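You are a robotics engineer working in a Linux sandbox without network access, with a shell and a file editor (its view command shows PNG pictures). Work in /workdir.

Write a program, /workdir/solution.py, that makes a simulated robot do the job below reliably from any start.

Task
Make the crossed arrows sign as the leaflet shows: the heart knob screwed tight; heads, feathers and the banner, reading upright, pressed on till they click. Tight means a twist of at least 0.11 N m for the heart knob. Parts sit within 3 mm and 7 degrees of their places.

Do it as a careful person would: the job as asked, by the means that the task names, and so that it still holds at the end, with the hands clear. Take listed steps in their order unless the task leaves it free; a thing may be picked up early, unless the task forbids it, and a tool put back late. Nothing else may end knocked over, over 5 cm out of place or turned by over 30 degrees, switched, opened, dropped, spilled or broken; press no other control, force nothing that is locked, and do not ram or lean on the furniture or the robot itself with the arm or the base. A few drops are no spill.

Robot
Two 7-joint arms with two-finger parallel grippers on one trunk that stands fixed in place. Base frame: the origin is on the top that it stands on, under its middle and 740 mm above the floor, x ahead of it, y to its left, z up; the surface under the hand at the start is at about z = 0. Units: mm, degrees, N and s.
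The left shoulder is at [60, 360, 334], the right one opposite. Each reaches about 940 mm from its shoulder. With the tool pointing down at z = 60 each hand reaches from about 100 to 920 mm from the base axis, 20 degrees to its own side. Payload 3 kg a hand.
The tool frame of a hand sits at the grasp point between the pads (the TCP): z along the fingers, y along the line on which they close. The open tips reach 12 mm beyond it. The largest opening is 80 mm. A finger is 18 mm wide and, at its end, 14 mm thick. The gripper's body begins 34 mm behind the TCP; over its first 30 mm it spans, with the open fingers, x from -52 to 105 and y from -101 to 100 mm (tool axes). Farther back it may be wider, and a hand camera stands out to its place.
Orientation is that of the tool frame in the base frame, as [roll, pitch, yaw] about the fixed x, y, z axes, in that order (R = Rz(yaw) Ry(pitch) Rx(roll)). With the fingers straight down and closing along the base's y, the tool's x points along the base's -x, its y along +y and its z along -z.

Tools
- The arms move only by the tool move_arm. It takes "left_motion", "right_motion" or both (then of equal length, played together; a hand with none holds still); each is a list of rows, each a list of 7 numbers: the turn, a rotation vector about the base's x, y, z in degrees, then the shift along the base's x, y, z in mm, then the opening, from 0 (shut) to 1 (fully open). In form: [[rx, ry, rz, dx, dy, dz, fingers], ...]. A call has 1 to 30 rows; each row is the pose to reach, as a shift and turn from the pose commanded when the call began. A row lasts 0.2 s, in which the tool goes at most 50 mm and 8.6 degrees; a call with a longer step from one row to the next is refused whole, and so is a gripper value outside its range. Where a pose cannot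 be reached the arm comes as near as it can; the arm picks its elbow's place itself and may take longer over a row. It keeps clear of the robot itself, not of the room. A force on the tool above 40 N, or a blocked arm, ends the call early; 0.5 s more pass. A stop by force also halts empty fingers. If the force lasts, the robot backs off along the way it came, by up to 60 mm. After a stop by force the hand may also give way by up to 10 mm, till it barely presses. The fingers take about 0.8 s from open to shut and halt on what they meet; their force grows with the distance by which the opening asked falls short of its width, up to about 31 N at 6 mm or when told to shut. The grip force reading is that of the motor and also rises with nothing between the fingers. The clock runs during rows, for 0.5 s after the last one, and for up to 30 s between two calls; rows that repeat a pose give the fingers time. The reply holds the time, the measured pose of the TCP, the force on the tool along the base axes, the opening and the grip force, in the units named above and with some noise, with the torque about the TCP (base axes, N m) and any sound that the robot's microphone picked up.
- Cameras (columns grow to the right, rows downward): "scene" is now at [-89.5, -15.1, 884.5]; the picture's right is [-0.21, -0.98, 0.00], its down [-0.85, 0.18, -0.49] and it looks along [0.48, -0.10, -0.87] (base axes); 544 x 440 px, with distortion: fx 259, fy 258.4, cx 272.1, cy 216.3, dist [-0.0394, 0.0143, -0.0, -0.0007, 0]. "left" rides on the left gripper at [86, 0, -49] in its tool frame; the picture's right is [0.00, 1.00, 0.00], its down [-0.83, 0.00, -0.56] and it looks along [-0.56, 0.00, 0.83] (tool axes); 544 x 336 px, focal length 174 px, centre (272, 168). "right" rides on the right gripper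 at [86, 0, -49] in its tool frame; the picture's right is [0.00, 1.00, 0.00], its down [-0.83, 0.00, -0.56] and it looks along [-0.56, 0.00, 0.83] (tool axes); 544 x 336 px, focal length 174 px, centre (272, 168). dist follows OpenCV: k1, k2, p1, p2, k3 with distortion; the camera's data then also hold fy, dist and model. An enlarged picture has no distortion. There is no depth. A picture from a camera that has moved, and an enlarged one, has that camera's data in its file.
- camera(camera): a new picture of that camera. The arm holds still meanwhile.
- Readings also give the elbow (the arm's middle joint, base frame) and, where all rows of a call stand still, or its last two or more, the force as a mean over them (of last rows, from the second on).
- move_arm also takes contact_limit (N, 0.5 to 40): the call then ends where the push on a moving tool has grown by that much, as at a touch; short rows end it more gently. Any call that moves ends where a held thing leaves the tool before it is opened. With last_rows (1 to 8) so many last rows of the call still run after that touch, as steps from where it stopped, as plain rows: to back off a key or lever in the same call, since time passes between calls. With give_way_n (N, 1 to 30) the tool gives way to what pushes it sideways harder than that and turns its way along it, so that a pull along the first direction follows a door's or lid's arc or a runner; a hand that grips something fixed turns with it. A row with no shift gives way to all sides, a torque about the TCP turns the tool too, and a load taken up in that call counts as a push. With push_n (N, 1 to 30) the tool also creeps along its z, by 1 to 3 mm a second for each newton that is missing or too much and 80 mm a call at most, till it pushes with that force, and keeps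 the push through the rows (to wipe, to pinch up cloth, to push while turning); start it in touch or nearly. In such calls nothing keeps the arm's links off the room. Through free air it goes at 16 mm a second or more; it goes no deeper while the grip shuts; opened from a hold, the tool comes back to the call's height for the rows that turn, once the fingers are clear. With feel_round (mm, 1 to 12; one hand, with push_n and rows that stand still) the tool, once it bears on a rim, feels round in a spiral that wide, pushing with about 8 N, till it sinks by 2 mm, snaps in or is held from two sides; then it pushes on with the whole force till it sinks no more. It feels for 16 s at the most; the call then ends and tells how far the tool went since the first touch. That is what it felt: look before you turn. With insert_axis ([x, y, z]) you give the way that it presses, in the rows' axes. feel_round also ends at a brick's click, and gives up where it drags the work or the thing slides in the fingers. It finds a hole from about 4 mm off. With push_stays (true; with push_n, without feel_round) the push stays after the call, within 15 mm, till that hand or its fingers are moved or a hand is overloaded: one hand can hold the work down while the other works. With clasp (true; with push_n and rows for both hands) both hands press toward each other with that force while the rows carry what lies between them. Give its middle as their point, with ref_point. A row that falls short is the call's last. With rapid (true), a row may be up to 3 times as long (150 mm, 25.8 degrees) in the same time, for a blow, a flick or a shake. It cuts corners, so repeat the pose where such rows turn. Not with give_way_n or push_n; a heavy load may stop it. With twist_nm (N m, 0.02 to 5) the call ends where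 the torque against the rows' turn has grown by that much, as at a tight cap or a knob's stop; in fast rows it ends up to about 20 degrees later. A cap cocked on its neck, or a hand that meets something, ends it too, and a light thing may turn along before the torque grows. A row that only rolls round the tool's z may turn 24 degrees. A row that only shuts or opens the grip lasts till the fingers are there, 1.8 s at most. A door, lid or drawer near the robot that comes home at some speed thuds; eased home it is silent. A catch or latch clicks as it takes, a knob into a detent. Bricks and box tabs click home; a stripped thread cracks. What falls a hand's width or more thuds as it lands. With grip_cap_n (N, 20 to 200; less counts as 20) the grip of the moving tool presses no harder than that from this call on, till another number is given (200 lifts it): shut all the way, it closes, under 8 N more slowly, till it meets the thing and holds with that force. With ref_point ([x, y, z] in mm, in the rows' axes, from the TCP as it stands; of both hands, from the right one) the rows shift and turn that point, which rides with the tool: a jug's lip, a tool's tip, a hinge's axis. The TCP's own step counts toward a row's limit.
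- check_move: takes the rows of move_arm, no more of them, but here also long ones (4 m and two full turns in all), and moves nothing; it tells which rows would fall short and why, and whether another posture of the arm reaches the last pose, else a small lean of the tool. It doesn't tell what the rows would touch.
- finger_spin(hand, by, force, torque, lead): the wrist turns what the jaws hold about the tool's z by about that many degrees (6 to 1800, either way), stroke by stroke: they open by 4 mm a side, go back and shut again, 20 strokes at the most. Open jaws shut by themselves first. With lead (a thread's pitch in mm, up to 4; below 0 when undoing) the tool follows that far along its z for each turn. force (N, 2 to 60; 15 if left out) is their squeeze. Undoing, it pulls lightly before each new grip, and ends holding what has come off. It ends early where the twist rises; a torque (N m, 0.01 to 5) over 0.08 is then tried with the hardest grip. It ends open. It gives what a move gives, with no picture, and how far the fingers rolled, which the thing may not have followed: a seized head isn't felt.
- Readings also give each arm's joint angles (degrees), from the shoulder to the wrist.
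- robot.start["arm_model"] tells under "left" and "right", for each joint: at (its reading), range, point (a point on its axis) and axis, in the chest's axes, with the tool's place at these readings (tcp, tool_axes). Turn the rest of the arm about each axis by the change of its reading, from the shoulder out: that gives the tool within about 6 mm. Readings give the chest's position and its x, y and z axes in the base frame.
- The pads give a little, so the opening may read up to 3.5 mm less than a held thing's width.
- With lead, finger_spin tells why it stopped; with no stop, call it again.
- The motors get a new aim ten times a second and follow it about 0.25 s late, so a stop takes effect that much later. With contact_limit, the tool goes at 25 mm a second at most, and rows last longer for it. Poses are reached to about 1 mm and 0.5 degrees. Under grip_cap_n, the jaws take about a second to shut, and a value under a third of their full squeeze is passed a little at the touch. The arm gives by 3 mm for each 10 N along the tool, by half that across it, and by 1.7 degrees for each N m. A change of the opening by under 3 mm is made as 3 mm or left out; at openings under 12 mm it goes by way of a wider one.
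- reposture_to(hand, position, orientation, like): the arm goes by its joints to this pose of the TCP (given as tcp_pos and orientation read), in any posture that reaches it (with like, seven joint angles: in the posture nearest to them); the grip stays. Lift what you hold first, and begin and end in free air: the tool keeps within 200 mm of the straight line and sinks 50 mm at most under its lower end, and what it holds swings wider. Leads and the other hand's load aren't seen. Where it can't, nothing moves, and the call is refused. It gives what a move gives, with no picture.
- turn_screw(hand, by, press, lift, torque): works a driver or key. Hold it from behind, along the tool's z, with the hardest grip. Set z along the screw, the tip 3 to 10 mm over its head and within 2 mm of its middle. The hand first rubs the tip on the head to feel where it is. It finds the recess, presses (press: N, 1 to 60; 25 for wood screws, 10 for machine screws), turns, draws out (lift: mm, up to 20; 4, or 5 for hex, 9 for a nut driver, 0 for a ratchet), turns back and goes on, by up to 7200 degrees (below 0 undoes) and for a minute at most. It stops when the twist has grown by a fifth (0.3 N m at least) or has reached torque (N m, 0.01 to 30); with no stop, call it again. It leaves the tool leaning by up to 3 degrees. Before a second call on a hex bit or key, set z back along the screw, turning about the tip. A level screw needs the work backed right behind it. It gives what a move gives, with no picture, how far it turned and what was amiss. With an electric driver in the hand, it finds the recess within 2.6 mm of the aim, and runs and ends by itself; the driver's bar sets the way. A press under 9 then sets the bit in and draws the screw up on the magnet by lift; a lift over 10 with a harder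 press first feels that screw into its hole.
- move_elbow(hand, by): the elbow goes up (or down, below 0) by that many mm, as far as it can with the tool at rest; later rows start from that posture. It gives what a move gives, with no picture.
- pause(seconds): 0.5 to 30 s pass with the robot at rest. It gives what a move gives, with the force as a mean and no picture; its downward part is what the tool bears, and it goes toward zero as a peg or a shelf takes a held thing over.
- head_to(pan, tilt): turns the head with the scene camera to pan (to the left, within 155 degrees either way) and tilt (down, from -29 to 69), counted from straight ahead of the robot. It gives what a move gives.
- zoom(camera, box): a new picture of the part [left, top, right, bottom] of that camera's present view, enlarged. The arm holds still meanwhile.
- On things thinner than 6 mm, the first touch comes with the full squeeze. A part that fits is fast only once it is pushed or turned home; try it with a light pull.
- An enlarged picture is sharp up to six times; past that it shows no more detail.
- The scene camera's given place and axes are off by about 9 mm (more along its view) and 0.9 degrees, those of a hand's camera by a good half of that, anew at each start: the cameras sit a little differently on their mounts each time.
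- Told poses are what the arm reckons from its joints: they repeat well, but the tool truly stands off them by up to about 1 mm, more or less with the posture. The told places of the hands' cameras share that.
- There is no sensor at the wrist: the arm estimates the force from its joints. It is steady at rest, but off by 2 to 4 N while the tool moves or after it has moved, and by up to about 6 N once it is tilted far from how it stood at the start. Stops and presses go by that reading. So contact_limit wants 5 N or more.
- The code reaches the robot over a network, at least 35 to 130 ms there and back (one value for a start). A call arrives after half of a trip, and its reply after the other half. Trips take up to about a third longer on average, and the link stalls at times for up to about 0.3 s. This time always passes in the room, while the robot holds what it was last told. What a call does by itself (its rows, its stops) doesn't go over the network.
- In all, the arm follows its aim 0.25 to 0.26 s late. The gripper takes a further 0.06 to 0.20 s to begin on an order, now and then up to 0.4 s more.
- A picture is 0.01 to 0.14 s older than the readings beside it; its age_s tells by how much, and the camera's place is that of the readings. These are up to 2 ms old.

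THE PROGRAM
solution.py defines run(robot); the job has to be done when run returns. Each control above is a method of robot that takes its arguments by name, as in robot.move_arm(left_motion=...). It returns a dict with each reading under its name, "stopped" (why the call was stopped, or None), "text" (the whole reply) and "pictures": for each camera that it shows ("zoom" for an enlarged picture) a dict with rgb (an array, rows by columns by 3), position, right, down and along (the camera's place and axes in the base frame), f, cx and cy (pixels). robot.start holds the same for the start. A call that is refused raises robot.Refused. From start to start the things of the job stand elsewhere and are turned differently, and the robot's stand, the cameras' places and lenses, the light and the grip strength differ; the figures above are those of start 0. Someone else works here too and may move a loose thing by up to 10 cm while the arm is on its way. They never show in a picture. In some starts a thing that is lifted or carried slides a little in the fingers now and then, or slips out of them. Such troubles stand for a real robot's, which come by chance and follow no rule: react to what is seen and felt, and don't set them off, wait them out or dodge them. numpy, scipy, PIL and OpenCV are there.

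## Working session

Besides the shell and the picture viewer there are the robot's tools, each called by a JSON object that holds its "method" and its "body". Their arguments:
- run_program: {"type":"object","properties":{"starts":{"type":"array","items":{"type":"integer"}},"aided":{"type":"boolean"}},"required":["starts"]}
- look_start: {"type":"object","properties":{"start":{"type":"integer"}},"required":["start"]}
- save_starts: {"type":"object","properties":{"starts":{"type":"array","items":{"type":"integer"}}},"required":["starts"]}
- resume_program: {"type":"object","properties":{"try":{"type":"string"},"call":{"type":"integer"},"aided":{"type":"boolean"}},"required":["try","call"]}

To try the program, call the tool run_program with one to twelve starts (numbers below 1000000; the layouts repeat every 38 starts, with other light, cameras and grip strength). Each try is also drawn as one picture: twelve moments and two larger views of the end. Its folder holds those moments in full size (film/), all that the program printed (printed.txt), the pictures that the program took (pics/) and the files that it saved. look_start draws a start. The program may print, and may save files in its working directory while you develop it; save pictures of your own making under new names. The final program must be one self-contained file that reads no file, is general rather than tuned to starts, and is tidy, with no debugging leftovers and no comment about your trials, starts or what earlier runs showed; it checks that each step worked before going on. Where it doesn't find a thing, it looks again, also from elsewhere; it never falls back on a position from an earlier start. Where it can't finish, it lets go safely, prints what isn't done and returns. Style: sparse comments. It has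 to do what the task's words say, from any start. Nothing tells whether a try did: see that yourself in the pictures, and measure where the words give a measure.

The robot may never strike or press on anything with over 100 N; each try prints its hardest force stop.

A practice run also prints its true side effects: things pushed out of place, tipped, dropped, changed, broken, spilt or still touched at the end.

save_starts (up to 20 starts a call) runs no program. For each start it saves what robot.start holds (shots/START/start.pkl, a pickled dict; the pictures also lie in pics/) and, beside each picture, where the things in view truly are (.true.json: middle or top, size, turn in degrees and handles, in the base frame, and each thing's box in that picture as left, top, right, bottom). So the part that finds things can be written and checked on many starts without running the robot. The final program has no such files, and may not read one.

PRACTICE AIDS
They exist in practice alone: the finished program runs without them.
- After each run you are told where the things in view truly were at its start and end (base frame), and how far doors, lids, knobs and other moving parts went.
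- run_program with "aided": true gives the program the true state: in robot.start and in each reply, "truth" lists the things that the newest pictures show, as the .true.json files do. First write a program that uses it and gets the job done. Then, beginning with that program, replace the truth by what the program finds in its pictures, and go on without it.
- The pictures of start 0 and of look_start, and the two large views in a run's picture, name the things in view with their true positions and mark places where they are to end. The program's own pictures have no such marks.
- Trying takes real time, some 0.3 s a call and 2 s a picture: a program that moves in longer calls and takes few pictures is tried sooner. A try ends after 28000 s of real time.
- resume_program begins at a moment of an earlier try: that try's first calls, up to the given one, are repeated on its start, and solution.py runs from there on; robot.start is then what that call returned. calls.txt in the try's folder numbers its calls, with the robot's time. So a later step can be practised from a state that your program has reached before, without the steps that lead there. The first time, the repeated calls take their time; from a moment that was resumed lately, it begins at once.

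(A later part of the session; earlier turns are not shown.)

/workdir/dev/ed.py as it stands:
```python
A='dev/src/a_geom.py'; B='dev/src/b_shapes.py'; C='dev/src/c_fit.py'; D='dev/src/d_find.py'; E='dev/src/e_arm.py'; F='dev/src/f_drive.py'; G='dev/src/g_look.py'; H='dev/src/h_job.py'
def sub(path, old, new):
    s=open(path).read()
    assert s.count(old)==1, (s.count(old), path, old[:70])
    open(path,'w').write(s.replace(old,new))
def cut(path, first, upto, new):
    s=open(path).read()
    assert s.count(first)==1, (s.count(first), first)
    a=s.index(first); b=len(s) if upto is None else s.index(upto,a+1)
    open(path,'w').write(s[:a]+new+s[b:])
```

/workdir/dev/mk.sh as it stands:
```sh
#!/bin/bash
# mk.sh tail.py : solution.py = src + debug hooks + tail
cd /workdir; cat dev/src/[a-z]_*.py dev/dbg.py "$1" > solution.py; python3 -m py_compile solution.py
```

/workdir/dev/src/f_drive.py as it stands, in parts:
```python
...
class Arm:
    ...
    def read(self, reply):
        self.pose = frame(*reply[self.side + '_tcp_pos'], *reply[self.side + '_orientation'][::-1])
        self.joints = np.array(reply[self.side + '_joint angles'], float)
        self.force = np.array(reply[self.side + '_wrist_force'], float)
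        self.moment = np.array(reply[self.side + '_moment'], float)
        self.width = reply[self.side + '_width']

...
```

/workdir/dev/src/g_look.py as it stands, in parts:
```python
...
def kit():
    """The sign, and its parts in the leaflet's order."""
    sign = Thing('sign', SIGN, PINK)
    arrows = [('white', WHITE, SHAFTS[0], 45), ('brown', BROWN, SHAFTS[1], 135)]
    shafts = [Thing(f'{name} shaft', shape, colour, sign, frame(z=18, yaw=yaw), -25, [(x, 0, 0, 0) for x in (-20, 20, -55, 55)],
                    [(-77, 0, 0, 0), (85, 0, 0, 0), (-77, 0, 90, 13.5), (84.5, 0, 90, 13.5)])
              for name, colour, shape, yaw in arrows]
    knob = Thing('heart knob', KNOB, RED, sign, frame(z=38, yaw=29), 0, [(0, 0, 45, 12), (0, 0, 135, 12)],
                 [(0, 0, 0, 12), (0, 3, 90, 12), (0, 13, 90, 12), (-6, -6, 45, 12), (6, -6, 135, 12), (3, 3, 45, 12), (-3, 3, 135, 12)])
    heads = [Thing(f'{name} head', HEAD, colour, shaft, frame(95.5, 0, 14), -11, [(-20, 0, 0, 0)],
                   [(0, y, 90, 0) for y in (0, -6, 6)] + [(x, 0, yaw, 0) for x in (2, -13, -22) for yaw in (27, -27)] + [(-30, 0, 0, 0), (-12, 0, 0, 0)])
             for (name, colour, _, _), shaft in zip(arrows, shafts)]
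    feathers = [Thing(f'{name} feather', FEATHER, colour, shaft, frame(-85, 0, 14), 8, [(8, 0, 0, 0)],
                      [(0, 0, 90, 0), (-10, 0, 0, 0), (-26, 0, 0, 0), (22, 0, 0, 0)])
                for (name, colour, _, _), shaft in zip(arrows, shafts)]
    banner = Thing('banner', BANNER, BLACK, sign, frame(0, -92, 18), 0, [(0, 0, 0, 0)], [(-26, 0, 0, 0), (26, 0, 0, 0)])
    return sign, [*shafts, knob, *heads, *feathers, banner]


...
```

```bash
cd /workdir; cat dev/src/d_find.py dev/src/e_arm.py; cat dev/dbg.py; cat dev/x10.py
```

```text
# ---------------------------------------------------------------- finding things

TABLE, WHITE, BLACK, BROWN, RED, PINK = range(6)


def tones(rgb):
    """Per pixel: redness, blueness and brightness, all as logarithms."""
    logs = np.log(cv2.GaussianBlur(rgb, (0, 0), 0.8).clip(0, 255) + 8)
    return np.dstack([logs[..., 0] - logs[..., 1], logs[..., 2] - logs[..., 1], logs.mean(2)])


def table_tone(view):
    """The greenest of the common colours in a whole picture."""
    lit = tones(view.rgb)[::2, ::2].reshape(-1, 3)
    lit = lit[lit[:, 2] > 3.9]
    counts, reds, blues = np.histogram2d(lit[:, 0], lit[:, 1], np.arange(-0.6, 0.6, 0.01))
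    counts = ndimage.gaussian_filter(counts, 2)
    peaks = np.argwhere((counts == ndimage.maximum_filter(counts, 7)) & (counts >= 0.08 * counts.max()))
    i, j = peaks[peaks.sum(1).argmin()]
    return np.median(lit[norm(lit[:, :2] - (reds[i], blues[j]), axis=1) < 0.04], 0)


def materials(view):
    """Per pixel, how far it looks like each material, from 0 to 1. Colours count against the table's."""
    red, blue, bright = np.moveaxis(tones(view.rgb) - view.table, -1, 0)

    def over(value, limit, soft):
        return np.clip((value - limit) / soft / 2 + 0.5, 0, 1)

    return np.dstack([over(-np.hypot(red, blue), -0.06, 0.02) * over(bright, -1.1, 0.2),
                      over(red + blue, 0.085, 0.03) * over(-red, -0.2, 0.04) * over(blue, 0.01, 0.02) * over(bright, -0.25, 0.15),
                      over(-red, -0.42, 0.08) * over(-bright, 0.7, 0.15) * over(red + blue, 0.07, 0.05),
                      over(red, 0.38, 0.08) * over(-red, -1.05, 0.1) * over(-blue, -0.02, 0.06),
                      over(red, 0.9, 0.12) * over(blue, 0.05, 0.08),
                      over(red, 0.3, 0.06) * over(-red, -0.95, 0.1) * over(blue, 0.1, 0.05)]).astype(np.float32)


def sample(views, points, steep=0.35):
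    """The materials at these points, from the last view that shows each; and which of them are shown."""
    found, seen = np.zeros((*points.shape[:-1], 6), np.float32), np.zeros(points.shape[:-1], bool)
    for view in views:
        if view.materials is None:
            view.materials = materials(view)
        pixels = view.project(points)
        shown = view.shows(pixels) & (unit(view.eye - points)[..., 2] > steep) & (view.depth(points) > 20)
        shown[shown] = ~view.behind_fingers(points[shown])
        columns, rows = np.round(pixels[shown]).astype(int).T
        found[shown] = view.materials[rows, columns]
        seen |= shown
    return found, seen


def lattice(low, high, cell, z=0.0):
    x, y = np.meshgrid(*[np.arange(a, b + cell / 2, cell) for a, b in zip(low, high)], indexing='ij')
    return np.dstack([x, y, np.full(x.shape, z)])


def mean_under(image, weights):
    return cv2.filter2D(image, -1, np.float32(weights), borderType=cv2.BORDER_CONSTANT)


def sightings(shape, colour, views, low, high, z=0.0, count=4):
    """The likeliest poses of a shape by its patch of colour, with how well each matches."""
    cell = 5.0 if shape is SIGN else 2.5
    thick = max(z1 for _, _, z1 in shape.slabs)
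    points = lattice(low, high, cell, z + (thick - 5 if shape is KNOB else thick / 2))
    found, seen = sample(views, points)
    patch, ground = found[..., colour], found[..., TABLE] + (z > 0) * found[..., PINK]
    gap = 3 + 0.3 * min(thick, 14)
    half = cell * np.ceil((shape.radius + gap + 8) / cell)
    around = lattice((-half, -half), (half, half), cell)
    turns = [0] if shape is SIGN else np.arange(0, 180, 3) if shape in SHAFTS else np.arange(0, 360, 10)
    scores = []
    for yaw in turns:
        inside = shape.height_at(apply(frame(yaw=-yaw), around)) > 0
        away = ndimage.distance_transform_edt(~inside) * cell
        ring = (away > gap) & (away < gap + 7)
        own = mean_under(patch, inside / inside.sum() - 1.5 * ring / ring.sum())
        own /= mean_under(np.float32(seen), inside / inside.sum()).clip(0.5 if shape is SIGN else 0.75)
        scores.append(own * (2 * mean_under(ground, ring / ring.sum())).clip(0, 1))
    best, turn = np.max(scores, 0), np.argmax(scores, 0)
    peaks = np.argwhere((best == ndimage.maximum_filter(best, int(50 / cell))) & (best > 0.3))
    peaks = sorted(map(tuple, peaks), key=lambda peak: -best[peak])[:count]
    return [(frame(*points[peak][:2], z, turns[turn[peak]]), best[peak]) for peak in peaks]


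def sign_turn(T, views, mounted, yaws=(0, 360)):
    """Turns a centred sign pose so that its pegs and what is mounted on it lie where they are seen."""
    turns = np.array([T @ frame(yaw=yaw) for yaw in np.arange(*yaws, 1.5)])

    def materials_at(points):
        return sample(views, np.einsum('nij,kj->nki', turns[:, :3, :3], points) + T[:3, 3])

    pegs = [(x + dx, y + dy, 22.5) for x, y, *_ in SIGN.pegs[:-1] for dx, dy in arc(0, 0, 1.5, n=5)]
    found, seen = materials_at(np.array(pegs))
    evidence = 6 * np.where(seen, 1 - found[..., PINK], 0.4).mean(1)
    for shape, colour, seat in mounted:
        found, seen = materials_at(apply(seat, shape.surface(4)))
        evidence += 3 * np.where(seen, found[..., colour], 0.4).mean(1)
    return turns[ndimage.uniform_filter1d(evidence, 3, mode='wrap').argmax()]


def shaft_ends(T, views, colour):
    """Slides and turns a shaft's pose along its line so that its red stripes and its ends lie where they are seen."""
    points = lattice((-180, -4), (180, 4), 1, 14)
    found, seen = sample(views, apply(T, points))
    red = np.where(seen, found[..., RED] + found[..., PINK], 0.15).mean(1)
    body = np.where(seen, found[..., colour], 0.5).mean(1)

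    def evidence(shift, way):
        x = way * (points[:, 0, 0] - shift)
        return 2 * red[np.abs(x + 38.6) < 6].mean() + body[np.abs(np.abs(x) - 92) < 7].mean() - body[np.abs(np.abs(x) - 110) < 7].mean()

    shift, way = max(itertools.product(range(-60, 61), (1, -1)), key=lambda option: evidence(*option))
    return T @ frame(shift, yaw=90 - 90 * way)


def lettering(T, view):
    """Above 0 where the banner reads upright in this pose, below where upside down, and about 0 with no words."""
    pixels = view.project(apply(T, lattice((-23, -7), (23, 7), 0.5, 10))).astype(np.float32)
    ink = cv2.remap(view.rgb.mean(2), pixels, None, cv2.INTER_LINEAR)
    x, y = np.moveaxis(lattice((-23, -7), (23, 7), 0.5)[..., :2], -1, 0)
    dark = (np.abs(x + 7.3) < 1.1) & (np.abs(y) < 3) | (np.abs(y - 3.8) < 0.9) & (np.abs(x + 8) < 11)
    return (ink[::-1, ::-1][dark].mean() - ink[dark].mean()) / (ink.mean() + 5)
# ---------------------------------------------------------------- arms

LINKS = [(0, 333, 0), (0, 0, -90), (0, 316, 90), (82.5, 0, 90), (-82.5, 384, -90), (0, 0, 90), (88, 0, 90)]
SENSE = {'right': np.array([1, 1, 1, -1, 1, -1, 1]), 'left': np.array([-1, 1, -1, -1, -1, -1, -1])}
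ZERO = {'right': np.array([0, 0, 0, 0, 0, 180, 45]), 'left': np.array([0, 0, 0, 0, 0, 180, -45])}
# Spheres that cover an arm: link (7 is the tool, 8 its fingers, 9 its load), centre, radius.
BALLS = np.array([
    (0, -1, -30, 0, 56), (0, -2, -76, -14, 53), (0, -9, -9, -109, 54), (0, -1, -2, -171, 57),
    (1, -4, 0, 31, 58), (1, 2, -8, 80, 48), (1, 0, -110, 0, 56), (1, 0, -170, 0, 56),
    (2, 0, 0, -60, 52), (2, 0, 0, -100, 58), (2, 80, 60, 0, 52), (2, 86, 21, 3, 57),
    (3, 0, 0, 20, 52), (3, 0, 0, 65, 55), (3, -80, 95, 0, 54), (3, -80, 62, -5, 50),
    (4, -2, -3, -219, 54), (4, -1, 44, -180, 41), (4, 0, 77, -128, 29), (4, -2, 78, -76, 38), (4, -3, 77, -3, 47), (4, -2, 45, -1, 49),
    (5, 2, 1, 3, 48), (5, 86, 38, 0, 41), (5, 87, -14, -1, 44), (6, 3, -1, 75, 47), (6, 35, 33, 83, 20),
    (7, 0, -79, -50, 27), (7, 2, -76, -101, 26), (7, 2, 80, -53, 26), (7, 2, 81, -97, 24),
    *[(7, 0, y, z, 22) for y in (-42, 0, 42) for z in (-56, -95)],
    (7, 91, 0, -72, 24), (7, 55, 0, -85, 18), (7, -33, -2, -58, 25),
    *[(8, 0, y, z, 12) for y in (-36, 36) for z in (1, -22)], *[(9, 0, 0, 0, 0)] * 3], float)
BALL_LINK = BALLS[:, 0].astype(int)
MAST = np.array([(0, 0, 15, 52), (35, 0, 40, 36), (35, 0, 90, 36), *[(5 - 0.13 * z, 0, z, 38) for z in range(100, 950, 50)]])


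def gaps(a, b):
    """The least gap between two sets of spheres, for each posture."""
    return (norm(a[..., :, None, :3] - b[..., None, :, :3], axis=-1) - a[..., :, None, 3] - b[..., None, :, 3]).min((-1, -2))


class Room:
    """The bare table, the walls, and the foot of the leaflets that lean toward the one ahead. Unseen, they count as near."""
    CELL, LEFT = 4.0, 620
    GRID = lattice((-40, -1000), (800, 640), CELL)

    def __init__(self):
        self.table = np.zeros(self.GRID.shape[:2], bool)
        self.wall, self.foot = 670.0, np.full(self.GRID.shape[1], 450.0)

    def cells(self, x, y):
        return tuple(np.round((value - origin) / self.CELL).astype(int).clip(0, size - 1)
                     for value, origin, size in zip((x, y), self.GRID[0, 0], self.table.shape))

    def bare(self, points):
        return self.table[self.cells(points[..., 0], points[..., 1])]

    def survey(self, views, doubt=30):
        self.table = sample(views, self.GRID)[0][..., TABLE] > 0.5
        far = (ndimage.binary_opening(self.table, np.ones((4, 4))) * self.GRID[..., 0]).max(0)
        if (far > 400).any():
            wall = np.percentile(far[far > 400], 85)
            far = ndimage.median_filter(np.where(far > 400, far, wall), 13)
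            self.wall, self.foot = wall - doubt - 10, ndimage.minimum_filter(far, int(2 * doubt / self.CELL)) - doubt

    def update(self, view):
        """Takes in a calibrated picture: the foot gives way as far as bare table is seen, also beyond a narrow part."""
        found, seen = sample([view], self.GRID, 0.5)
        self.table[seen] = found[seen, TABLE] > 0.5
        beyond, bare = self.GRID[..., 0] > self.foot, seen & self.table
        bare |= ndimage.binary_closing(ndimage.binary_opening(bare, np.ones((2, 6))), np.ones((10, 1)))
        self.foot += self.CELL * (np.cumprod(~beyond | bare, 0) * beyond).sum(0)
        self.foot = ndimage.grey_closing(self.foot, 25)
        self.wall = max(self.wall, ndimage.minimum_filter(self.foot, 25).max() - 35)

    def vacate(self, points):
        """Notes that no leaflet stands at these points."""
        np.maximum.at(self.foot, self.cells(*points.T[:2])[1], points[:, 0])

    def clearance(self, balls):
        x, y, z, r = np.moveaxis(balls, -1, 0)
        gap = np.minimum(self.wall - x, self.LEFT - y)
        for side in (0, -10, 10, -20, 20, -35, 35, -55, 55):
            ramp = np.maximum(0.89 * (self.foot[self.cells(x, y + side)[1]] - x) + 0.45 * z, z - 275)
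            gap = np.minimum(gap, np.hypot(np.maximum(ramp, 0), side) if side else ramp)
        return (gap - r).min(-1)


class Chain:
    """Kinematics and clearances of one arm."""

    def __init__(self, side, start, room):
        model, chest = start['arm_model'][side], np.array(start['chest position'], float)
        self.side, self.room = side, room
        self.shoulder = np.array(model['point'][0]) + chest
        self.low, self.high = np.array(model['range'], float).T
        self.flange = np.eye(4)
        tcp = np.eye(4)
        tcp[:3, :3], tcp[:3, 3] = np.transpose(model['tool_axes']), np.array(model['tcp']) + chest
        self.flange = inv(self.frames(model['at'])[0, 6]) @ tcp
        foot = [(0, 1, 0, 71), (6, 7, 59, 67), (5, 6, 122, 69), (-78, 0, 46, 69), (-50, 56, 0, 43), (-52, -50, -2, 38)]
        self.foot = np.array(foot) + (*self.shoulder[:2], 0, 0)
        self.spheres = BALLS[:, 1:].copy()

    def load(self, shape=None, in_hand=None):
        self.spheres[-3:] = 0
        if shape:
            reach = np.array([shape.low[0] + 16, 0, shape.high[0] - 16])
            self.spheres[-3:] = np.c_[apply(in_hand, np.c_[reach, [0] * 3, [7] * 3]), [shape.high[1] + 4] * 3]

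    def frames(self, joints):
        q = np.radians(np.atleast_2d(joints) * SENSE[self.side] + ZERO[self.side])
        T, out = frame(*self.shoulder[:2], self.shoulder[2] - LINKS[0][1]), []
        for angle, (a, d, alpha) in zip(q.T, LINKS):
            turn = np.tile(frame(z=d), (len(q), 1, 1))
            turn[:, 0, 0] = turn[:, 1, 1] = np.cos(angle)
            turn[:, 1, 0], turn[:, 0, 1] = np.sin(angle), -np.sin(angle)
            T = T @ frame(a, roll=alpha) @ turn
            out.append(T)
        return np.stack(out + [T @ self.flange], 1)

    def solve(self, T, step=9.0):
        """All postures for a tool pose, about step degrees apart."""
        x7, y7, z7, p7 = (T @ inv(self.flange))[:3].T
        outward = p7 - self.shoulder
        q7 = np.radians(wrap(np.degrees(np.arctan2(-outward @ y7, outward @ x7)) + np.arange(0, 360, step / 12)))
        x6 = np.outer(np.cos(q7), x7) - np.outer(np.sin(q7), y7)
        z6 = np.outer(np.sin(q7), x7) + np.outer(np.cos(q7), y7)
        reach = p7 - 88 * x6 - self.shoulder
        L, v = norm(reach, axis=1), unit(reach)
        a, b, da, db = np.hypot(316, 82.5), np.hypot(384, 82.5), np.arctan2(82.5, 316), np.arctan2(82.5, 384)
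        found = []
        with np.errstate(invalid='ignore', divide='ignore'):
            q4 = np.arccos((a * a + b * b - L * L) / (2 * a * b)) - np.pi - da - db
            g = np.arccos((b * b + L * L - a * a) / (2 * b * L)) + db
            vx, vz = (v * x6).sum(1), v @ z7
            for wrist in (1, -1):
                t = np.arctan2(vx, vz) + wrist * np.arccos(np.cos(g) / np.hypot(vx, vz))
                z5 = np.cos(t)[:, None] * z7 + np.sin(t)[:, None] * x6
                x4 = unit(z5 * np.cos(g)[:, None] - v)
                q5 = np.arctan2((z6 * x4).sum(1), (z6 * np.cross(x4, z5)).sum(1))
                x3 = x4 * np.cos(q4)[:, None] - z5 * np.sin(q4)[:, None]
                z3 = x4 * np.sin(q4)[:, None] + z5 * np.cos(q4)[:, None]
                for shoulder in (1, -1):
                    q1 = np.arctan2(shoulder * z3[:, 1], shoulder * z3[:, 0])
                    q2 = shoulder * np.arccos(z3[:, 2].clip(-1, 1))
                    z2 = np.c_[-np.sin(q1), np.cos(q1), 0 * q1]
                    q3 = np.arctan2((x3 * z2).sum(1), (x3 * np.cross(z2, z3)).sum(1))
                    found.append(np.c_[q1, q2, q3, q4, q5, (np.pi - t + 0.5) % (2 * np.pi) - 0.5, q7])
        q = (np.degrees(np.vstack(found)) - ZERO[self.side]) * SENSE[self.side]
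        q = q[((q > self.low + 1) & (q < self.high - 1)).all(1)]
        along = np.cumsum(np.abs(np.diff(q, axis=0, prepend=q[:1])).max(1).clip(0, step))
        return q[np.unique(along // step, return_index=True)[1]]

    def balls(self, joints):
        F = self.frames(joints)[:, np.minimum(BALL_LINK, 7)]
        centres = np.einsum('nkij,kj->nki', F[..., :3, :3], self.spheres[:, :3]) + F[..., :3, 3]
        return np.concatenate([centres, np.broadcast_to(self.spheres[:, 3:], centres.shape[:2] + (1,))], -1)

    def clearances(self, joints, other):
        """Per posture: the gaps to the robot itself and to the room, and the height of the arm above its fingers."""
        balls = self.balls(joints)
        outer, body = balls[:, BALL_LINK >= 2], balls[:, (BALL_LINK >= 2) & (BALL_LINK < 9)]
        outer[:, -3:, 2] = outer[:, -3:, 2].clip(70)
        own = np.min([gaps(body, np.vstack([self.foot, other])) - 27, gaps(body, other[-6:]) - 41, gaps(body, MAST) + 10,
                      gaps(balls[:, 17:-3], balls[:, :8]) - 27, gaps(balls[:, BALL_LINK >= 7], balls[:, 14:22]),
                      gaps(balls[:, -3:], np.vstack([self.foot, MAST])) + 4, 0.6 * (gaps(balls[:, 16:22], other[4:8]) - 135)], 0)
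        height = (balls[..., 2] - balls[..., 3] + 50 * (BALL_LINK >= 8))[:, BALL_LINK >= 2].min(1)
        return own, self.room.clearance(outer), height

    def dexterity(self, joints):
        """The Jacobian's least singular value. Where it is small, the force reading is wild."""
        F = self.frames(joints)
        axes, levers = F[:, :7, :3, 2], F[:, 7:, :3, 3] - F[:, :7, :3, 3]
        return np.linalg.svd(np.dstack([np.cross(axes, levers) / 300, axes]), compute_uv=False)[:, -1]

    def strain(self, joints, other):
        """How awkward each posture is; infinite where it collides."""
        own, room, height = self.clearances(joints, other)
        room = np.minimum(room, height + 4)
        slack = np.minimum(joints - self.low, self.high - joints)
        cost = (np.maximum(0, 1 - slack / 20) ** 2).sum(1) * 3 + ((joints[:, [2, 4]] / 90) ** 2).sum(1) * 0.5
        cost += np.maximum(0, 1 - own / 25) ** 2 * 4 + 0.8 * np.maximum(0, 6 - own) + np.maximum(0, 1 - room / 30) ** 2 * 4
        cost += np.maximum(0, 1 - joints[:, 3] / 50) ** 2 * 10 + np.clip((0.13 - self.dexterity(joints)) / 0.05, 0, 1.3) ** 2 * 5
        return np.where((own > -2) & (room > 8), cost, np.inf)




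# ---- debugging hooks (development only)
import pickle as _pk, time as _tm, traceback as _tb
LOG = []; QUIET = False
class Spy:
    def __init__(s, robot):
        s._r = robot; s.start = robot.start; s.Refused = robot.Refused; s.truth = {t['name']: t for t in robot.start.get('truth', [])}; s.n = 0
        LOG.append(('start', {}, robot.start))
    def __getattr__(s, name):
        def f(**kw):
            s.n += 1
            try: r = getattr(s._r, name)(**kw)
            except s.Refused as e:
                LOG.append((name, kw, str(e))); QUIET or print('   REFUSED', s.n, name, np.round(kw.get('position', 0)), np.round(kw.get('like', 0)), str(e)[:150]); raise
            LOG.append((name, kw, r))
            for t in r.get('truth', []): s.truth[t['name']] = t
            if r.get('stopped') and not any(k in kw for k in ('twist_nm', 'contact_limit')): print('   STOP', s.n, name, r['stopped'][:150])
            for k in r:
                if any(w in k for w in ('sound', 'hear', 'mic')): print('   SOUND', s.n, k, r[k])
            for line in r.get('text', '').splitlines():
                if any(w in line.lower() for w in ('click', 'thud', 'crack', 'sound', 'heard')): print('   TEXT', s.n, line[:160])
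            return r
        return f
def dump():
    out = []
    for n, kw, r in LOG:
        if isinstance(r, dict) and r.get('pictures'):
            r = dict(r, pictures={k: dict(p, rgb=cv2.imencode('.png', np.asarray(p['rgb']))[1]) for k, p in r['pictures'].items()})
        out.append((n, kw, r))
    _pk.dump(out, open('log.pkl', 'wb'))
np.set_printoptions(precision=1, suppress=True, linewidth=200)
def xyz(T): return np.r_[T[:3,3],Rotation.from_matrix(T[:3,:3]).as_euler('xyz',degrees=True)]
FITS = []; _SHAPES = [SIGN, *SHAFTS, HEAD, FEATHER, BANNER, KNOB]
_vi = View.__init__
def _init(s, *a, **k): _vi(s, *a, **k); s.call = len(LOG) - 1
View.__init__ = _init
_fit = fit
def fit(shape, T, views, spread, others=(), reach=5.0):
    out = _fit(shape, T, views, spread, others, reach)
    FITS.append((len(LOG) - 1, _SHAPES.index(shape), T, [(v.call, v.pose, v.hand, v.table) for v in views], spread, [(_SHAPES.index(s), P) for s, P in others], reach, *out))
    return out
_dump = dump
def dump(): _dump(); _pk.dump(FITS, open('fits.pkl', 'wb'))


import sys as _sys, io as _io
_run = run
def run(robot):
    robot=Spy(robot); out=_sys.stdout; buf=_io.StringIO(); _sys.stdout=buf; t0=_tm.process_time()
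    try: _run(robot)
    except Exception: _tb.print_exc(limit=-4,file=buf)
    _sys.stdout=out; t=buf.getvalue(); open('trace.txt','w').write(t); print(t.splitlines()[-1][:100],'setbacks',t.count('Setback'),'calls',robot.n,'cpu %.0f'%(_tm.process_time()-t0))
    dump()
_line_up = Job.line_up; _rng = np.random.default_rng(); _dropped = set()
def line_up(self):
    arm, part, _ = self.held
    if part.name not in _dropped:
        _dropped.add(part.name)
        for _ in range(20):
            goal = part.goal() @ frame(*_rng.uniform(-45, 45, 2), 0, _rng.uniform(-25, 25))
            T = flat(goal, CARRY) @ inv(self.in_hand)
            if arm.ease(T) < 4: break
        arm.carry(T); arm.grip(70); arm.grip(0); print('DROP', part.name, xyz(inv(self.sign.pose) @ goal))
        arm.picture(); t = [v for k, v in self.robot.truth.items() if all(w in k for w in part.name.split())]
        print('   truth', [(v['centre'], v.get('yaw'), v.get('tilt')) for v in t])
        self.check_grip()
    return _line_up(self)
Job.line_up = line_up
```

```bash
cd /workdir; python3 - <<'E'
exec(open('dev/ed.py').read())
sub(G,"for x in (2, -13, -22) for yaw","for x in (-4, -13, -22) for yaw")
E
cd dev; cat t54.py; time python3 t54.py 13,4; cat t19.py | head -70; cat t56.py; cat rp.py
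```

```text
from t19 import *
for s,k in [tuple(map(int,a.split(','))) for a in sys.argv[1:]]:
    b,T=setup(s)
    for p in b.parts[:k]: mount(b,p)
    p=b.parts[k]; t=time.time(); print(s,p.name,xyz(p.pose)[[0,1,5]])
    seats=b.seat_costs(p,p.goal())
    print(' direct',[(round(c,1),a.side[0],i) for c,a,i in b.grasps(p,p.pose,seats)[:5]])
    A=b.any_grasps(p,p.pose,5); print(' any',[(round(c,1),a.side[0],i,p.grips[i].tilt) for c,a,i in A[:5]],'%.0fs'%(time.time()-t))
    for c,a,i in A[:2]:
        print('  haul',b.haul(p,p.pose,a,i,frame(300,-300)),[xyz(x)[[0,1,5]] for x in itertools.islice(b.spots(p,a,p.grips[i],p.pose,seats),2)])
    t=time.time(); print(' nudges',[(round(c,1),a.side[0],be,xyz(w[0]).round(),round(apart(w[0],w[-1])[0])) for c,a,be,w in b.nudges(p)[:3]],'%.0fs'%(time.time()-t))
13 brown head [179. 286. -70.]
 direct []
 any [(np.float64(5.7), 'r', 69, -27), (np.float64(10.2), 'l', 67, -10)] 2s
  haul (array([ 24.14,  45.67,  46.87, 112.49, -11.45,  26.72, -67.93]), True) [array([280., 240., -70.]), array([240., 240., -25.])]
  haul (array([ -89.72,  -20.76,  111.14,  153.9 , -149.34,  -31.79,  -49.93]), True) [array([280., 240., -70.]), array([240., 240., -25.])]
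 nudges [] 14s
from t5 import *
class R: pass
def setup(s):
    r=R(); r.start=pickle.load(open(f'/workdir/shots/{s}/start.pkl','rb')); T=layout(s); b=Job(r); room=b.room
    room.wall=(740. if max(t['centre'][0] for t in T.values())>700 or 'light switch rocker' not in T else 690.)-20; room.foot[:]=room.wall
    G=room.GRID; room.table[:]=(G[...,0]>0)&(G[...,0]<room.wall)&(G[...,1]>min(-480,min(t['centre'][1] for n,t in T.items() if n in names)-60))&(G[...,1]<330)
    for n,t in T.items():
        if 'leaflet' in n and 'size' in t:
            m=np.abs(G[0,:,1]-t['centre'][1])<t['size'][0]/2+15; room.foot[m]=t['centre'][0]-t['size'][1]/2-10
    room.table&=G[...,0]<room.foot
    for n,th in zip(names,[b.sign,*b.parts]):
        if n in T:
            th.pose=frame(*T[n]['centre'][:2],0,T[n]['yaw']); th.seen_closely=True
            P=lattice(th.shape.low,th.shape.high,2).reshape(-1,3); P=P[th.shape.height_at(P)>0]
            room.table[room.cells(*apply(th.pose,P).T[:2])]=False
    for a in b.arms:
        a.calibrated=True; a.handicap=0; a.pose=a.aim=a.home; q=a.chain.solve(a.home); a.joints=a.parked=q[a.chain.strain(q,np.array([[0,0,5000,1.]]*8)).argmin()]
    return b,T
def mount(b,p):
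    if p.pose is not None:
        P=lattice(p.shape.low,p.shape.high,2).reshape(-1,3); b.room.table[b.room.cells(*apply(p.pose,P).T[:2])]=True
    p.pose=p.goal(); p.placed=True
if __name__=='__main__':
  for s in map(int,sys.argv[1:]):
    b,T=setup(s); out=[]; t0=time.time()
    for p in b.parts:
        seats=b.seat_costs(p,p.goal()); m=min(seats.values())
        if m==np.inf: out.append('SHIFT')
        elif p.pose is None: out.append('?')
        else:
            w=b.plan(p,seats)
            out.append('DRAG(%d,%d)'%tuple(p.pose[:2,3]) if w is None else w[0].side[0]+('relay%d'%p.grips[w[1]].tilt if w[3] is not None else '')+('!%d'%m if m>4 else ''))
        mount(b,p)
    print(s,'sign',xyz(b.sign.pose)[[0,1,5]].astype(int),' '.join(out),'%.0fs'%(time.time()-t0),flush=True)
import pickle,glob,numpy as np
n=0
for d in sorted(glob.glob('/workdir/runs/0[23]*')):
    try: L=pickle.load(open(d+'/log.pkl','rb'))
    except Exception: continue
    w={'left':80,'right':80}; t0={}; p0={}
    for k,(name,kw,r) in enumerate(L):
        if not isinstance(r,dict) or 'left_width' not in r: continue
        for h in w:
            if r[h+'_finger_force']>15 and r[h+'_width']>5 and h not in t0: t0[h]=r['time_s']; p0[h]=np.array(r[h+'_tcp_pos']); n+=1
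            if 'left the tool' in str(r.get('stopped')) and h in str(r['stopped']).split('):')[0]:
                print(d[-12:],k,name[:4],h,'w %.0f'%w[h],'after %.0f s'%(r['time_s']-t0.get(h,0)),'moved',(np.array(r[h+'_tcp_pos'])-p0.get(h,0)).round(),r.get('heard'))
            if r[h+'_finger_force']<5 or r[h+'_width']<3: t0.pop(h,None)
            w[h]=r[h+'_width']
print(n)
# rp.py: job=upto(run, call): replays a run's own build up to a call
import sys,os,pickle,cv2,numpy as np,runpy,io,contextlib
class Halt(BaseException): pass
def upto(run,call):
    L=pickle.load(open(f'/workdir/runs/{run}/log.pkl','rb'))
    for n,kw,r in L:
        if isinstance(r,dict):
            for p in (r.get('pictures') or {}).values(): p['rgb']=cv2.imdecode(p['rgb'],1)
    class Robot:
        class Refused(Exception): pass
        start=L[0][2]; i=0
        def __getattr__(s,name):
            def f(**kw):
                s.i+=1; n,k,r=L[s.i]
                if s.i==call: raise Halt()
                assert n==name,('diverged',s.i,n,name)
                if isinstance(r,str): raise s.Refused(r)
                return r
            return f
    g={}; exec(compile(open(f'/workdir/runs/{run}/solution.py').read(),'solution.py','exec'),g)
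    job=g["Job"](g["Spy"](Robot())); tb=None
    try:
        with contextlib.redirect_stdout(io.StringIO()): job.work()
    except Halt as h: tb=h.__traceback__
    frames={}
    while tb: frames[tb.tb_frame.f_code.co_name]=tb.tb_frame.f_locals; tb=tb.tb_next
    return job,g,L,frames
real	0m21.662s
user	0m20.938s
sys	0m0.264s
```

```bash
cd /workdir; dev/mk.sh dev/x8.py; cat dev/sb.sh dev/tr.sh
```

```text
#!/bin/bash
# sb.sh run [n]: setbacks of a run
grep -A1 "Setback\|STOP\|REFUSED\|^==\|slid\|DROP" /workdir/runs/$1/trace.txt | grep "Setback\|STOP\|REFUSED\|^==\|slid\|DROP\| at [0-9]" | sed "s/  */ /g; s/'//g; s/\[ /[/g; s/Setback: /SB /; s/advance:/adv:/; s/; the commanded pose is now the measured one//; s/(the readings are from after the stop)//; s/it found no way there; nothing moved//; s/reposture_to/repo/" | awk '/^ at /{printf "%s",$0; next}{printf "\n%s",$0}' | cut -c1-210 | uniq -c | sed 's/^ *1 //; s/^ *//' | head -${2:-30}; echo
#!/bin/bash
# tr.sh run from-pattern [n] [drop-pattern]: compact trace
sed -n "/$2/,\$p" /workdir/runs/$1/trace.txt | grep -v "TEXT\|${4:-ZZZ}" | sed "s/  */ /g; s/\[ /[/g; s/'//g; s/attempt:[0-9]*, //; s/advance:/adv:/" | cut -c1-170 | uniq -c | sed 's/^ *1 //; s/^ *//' | head -${3:-40}
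```

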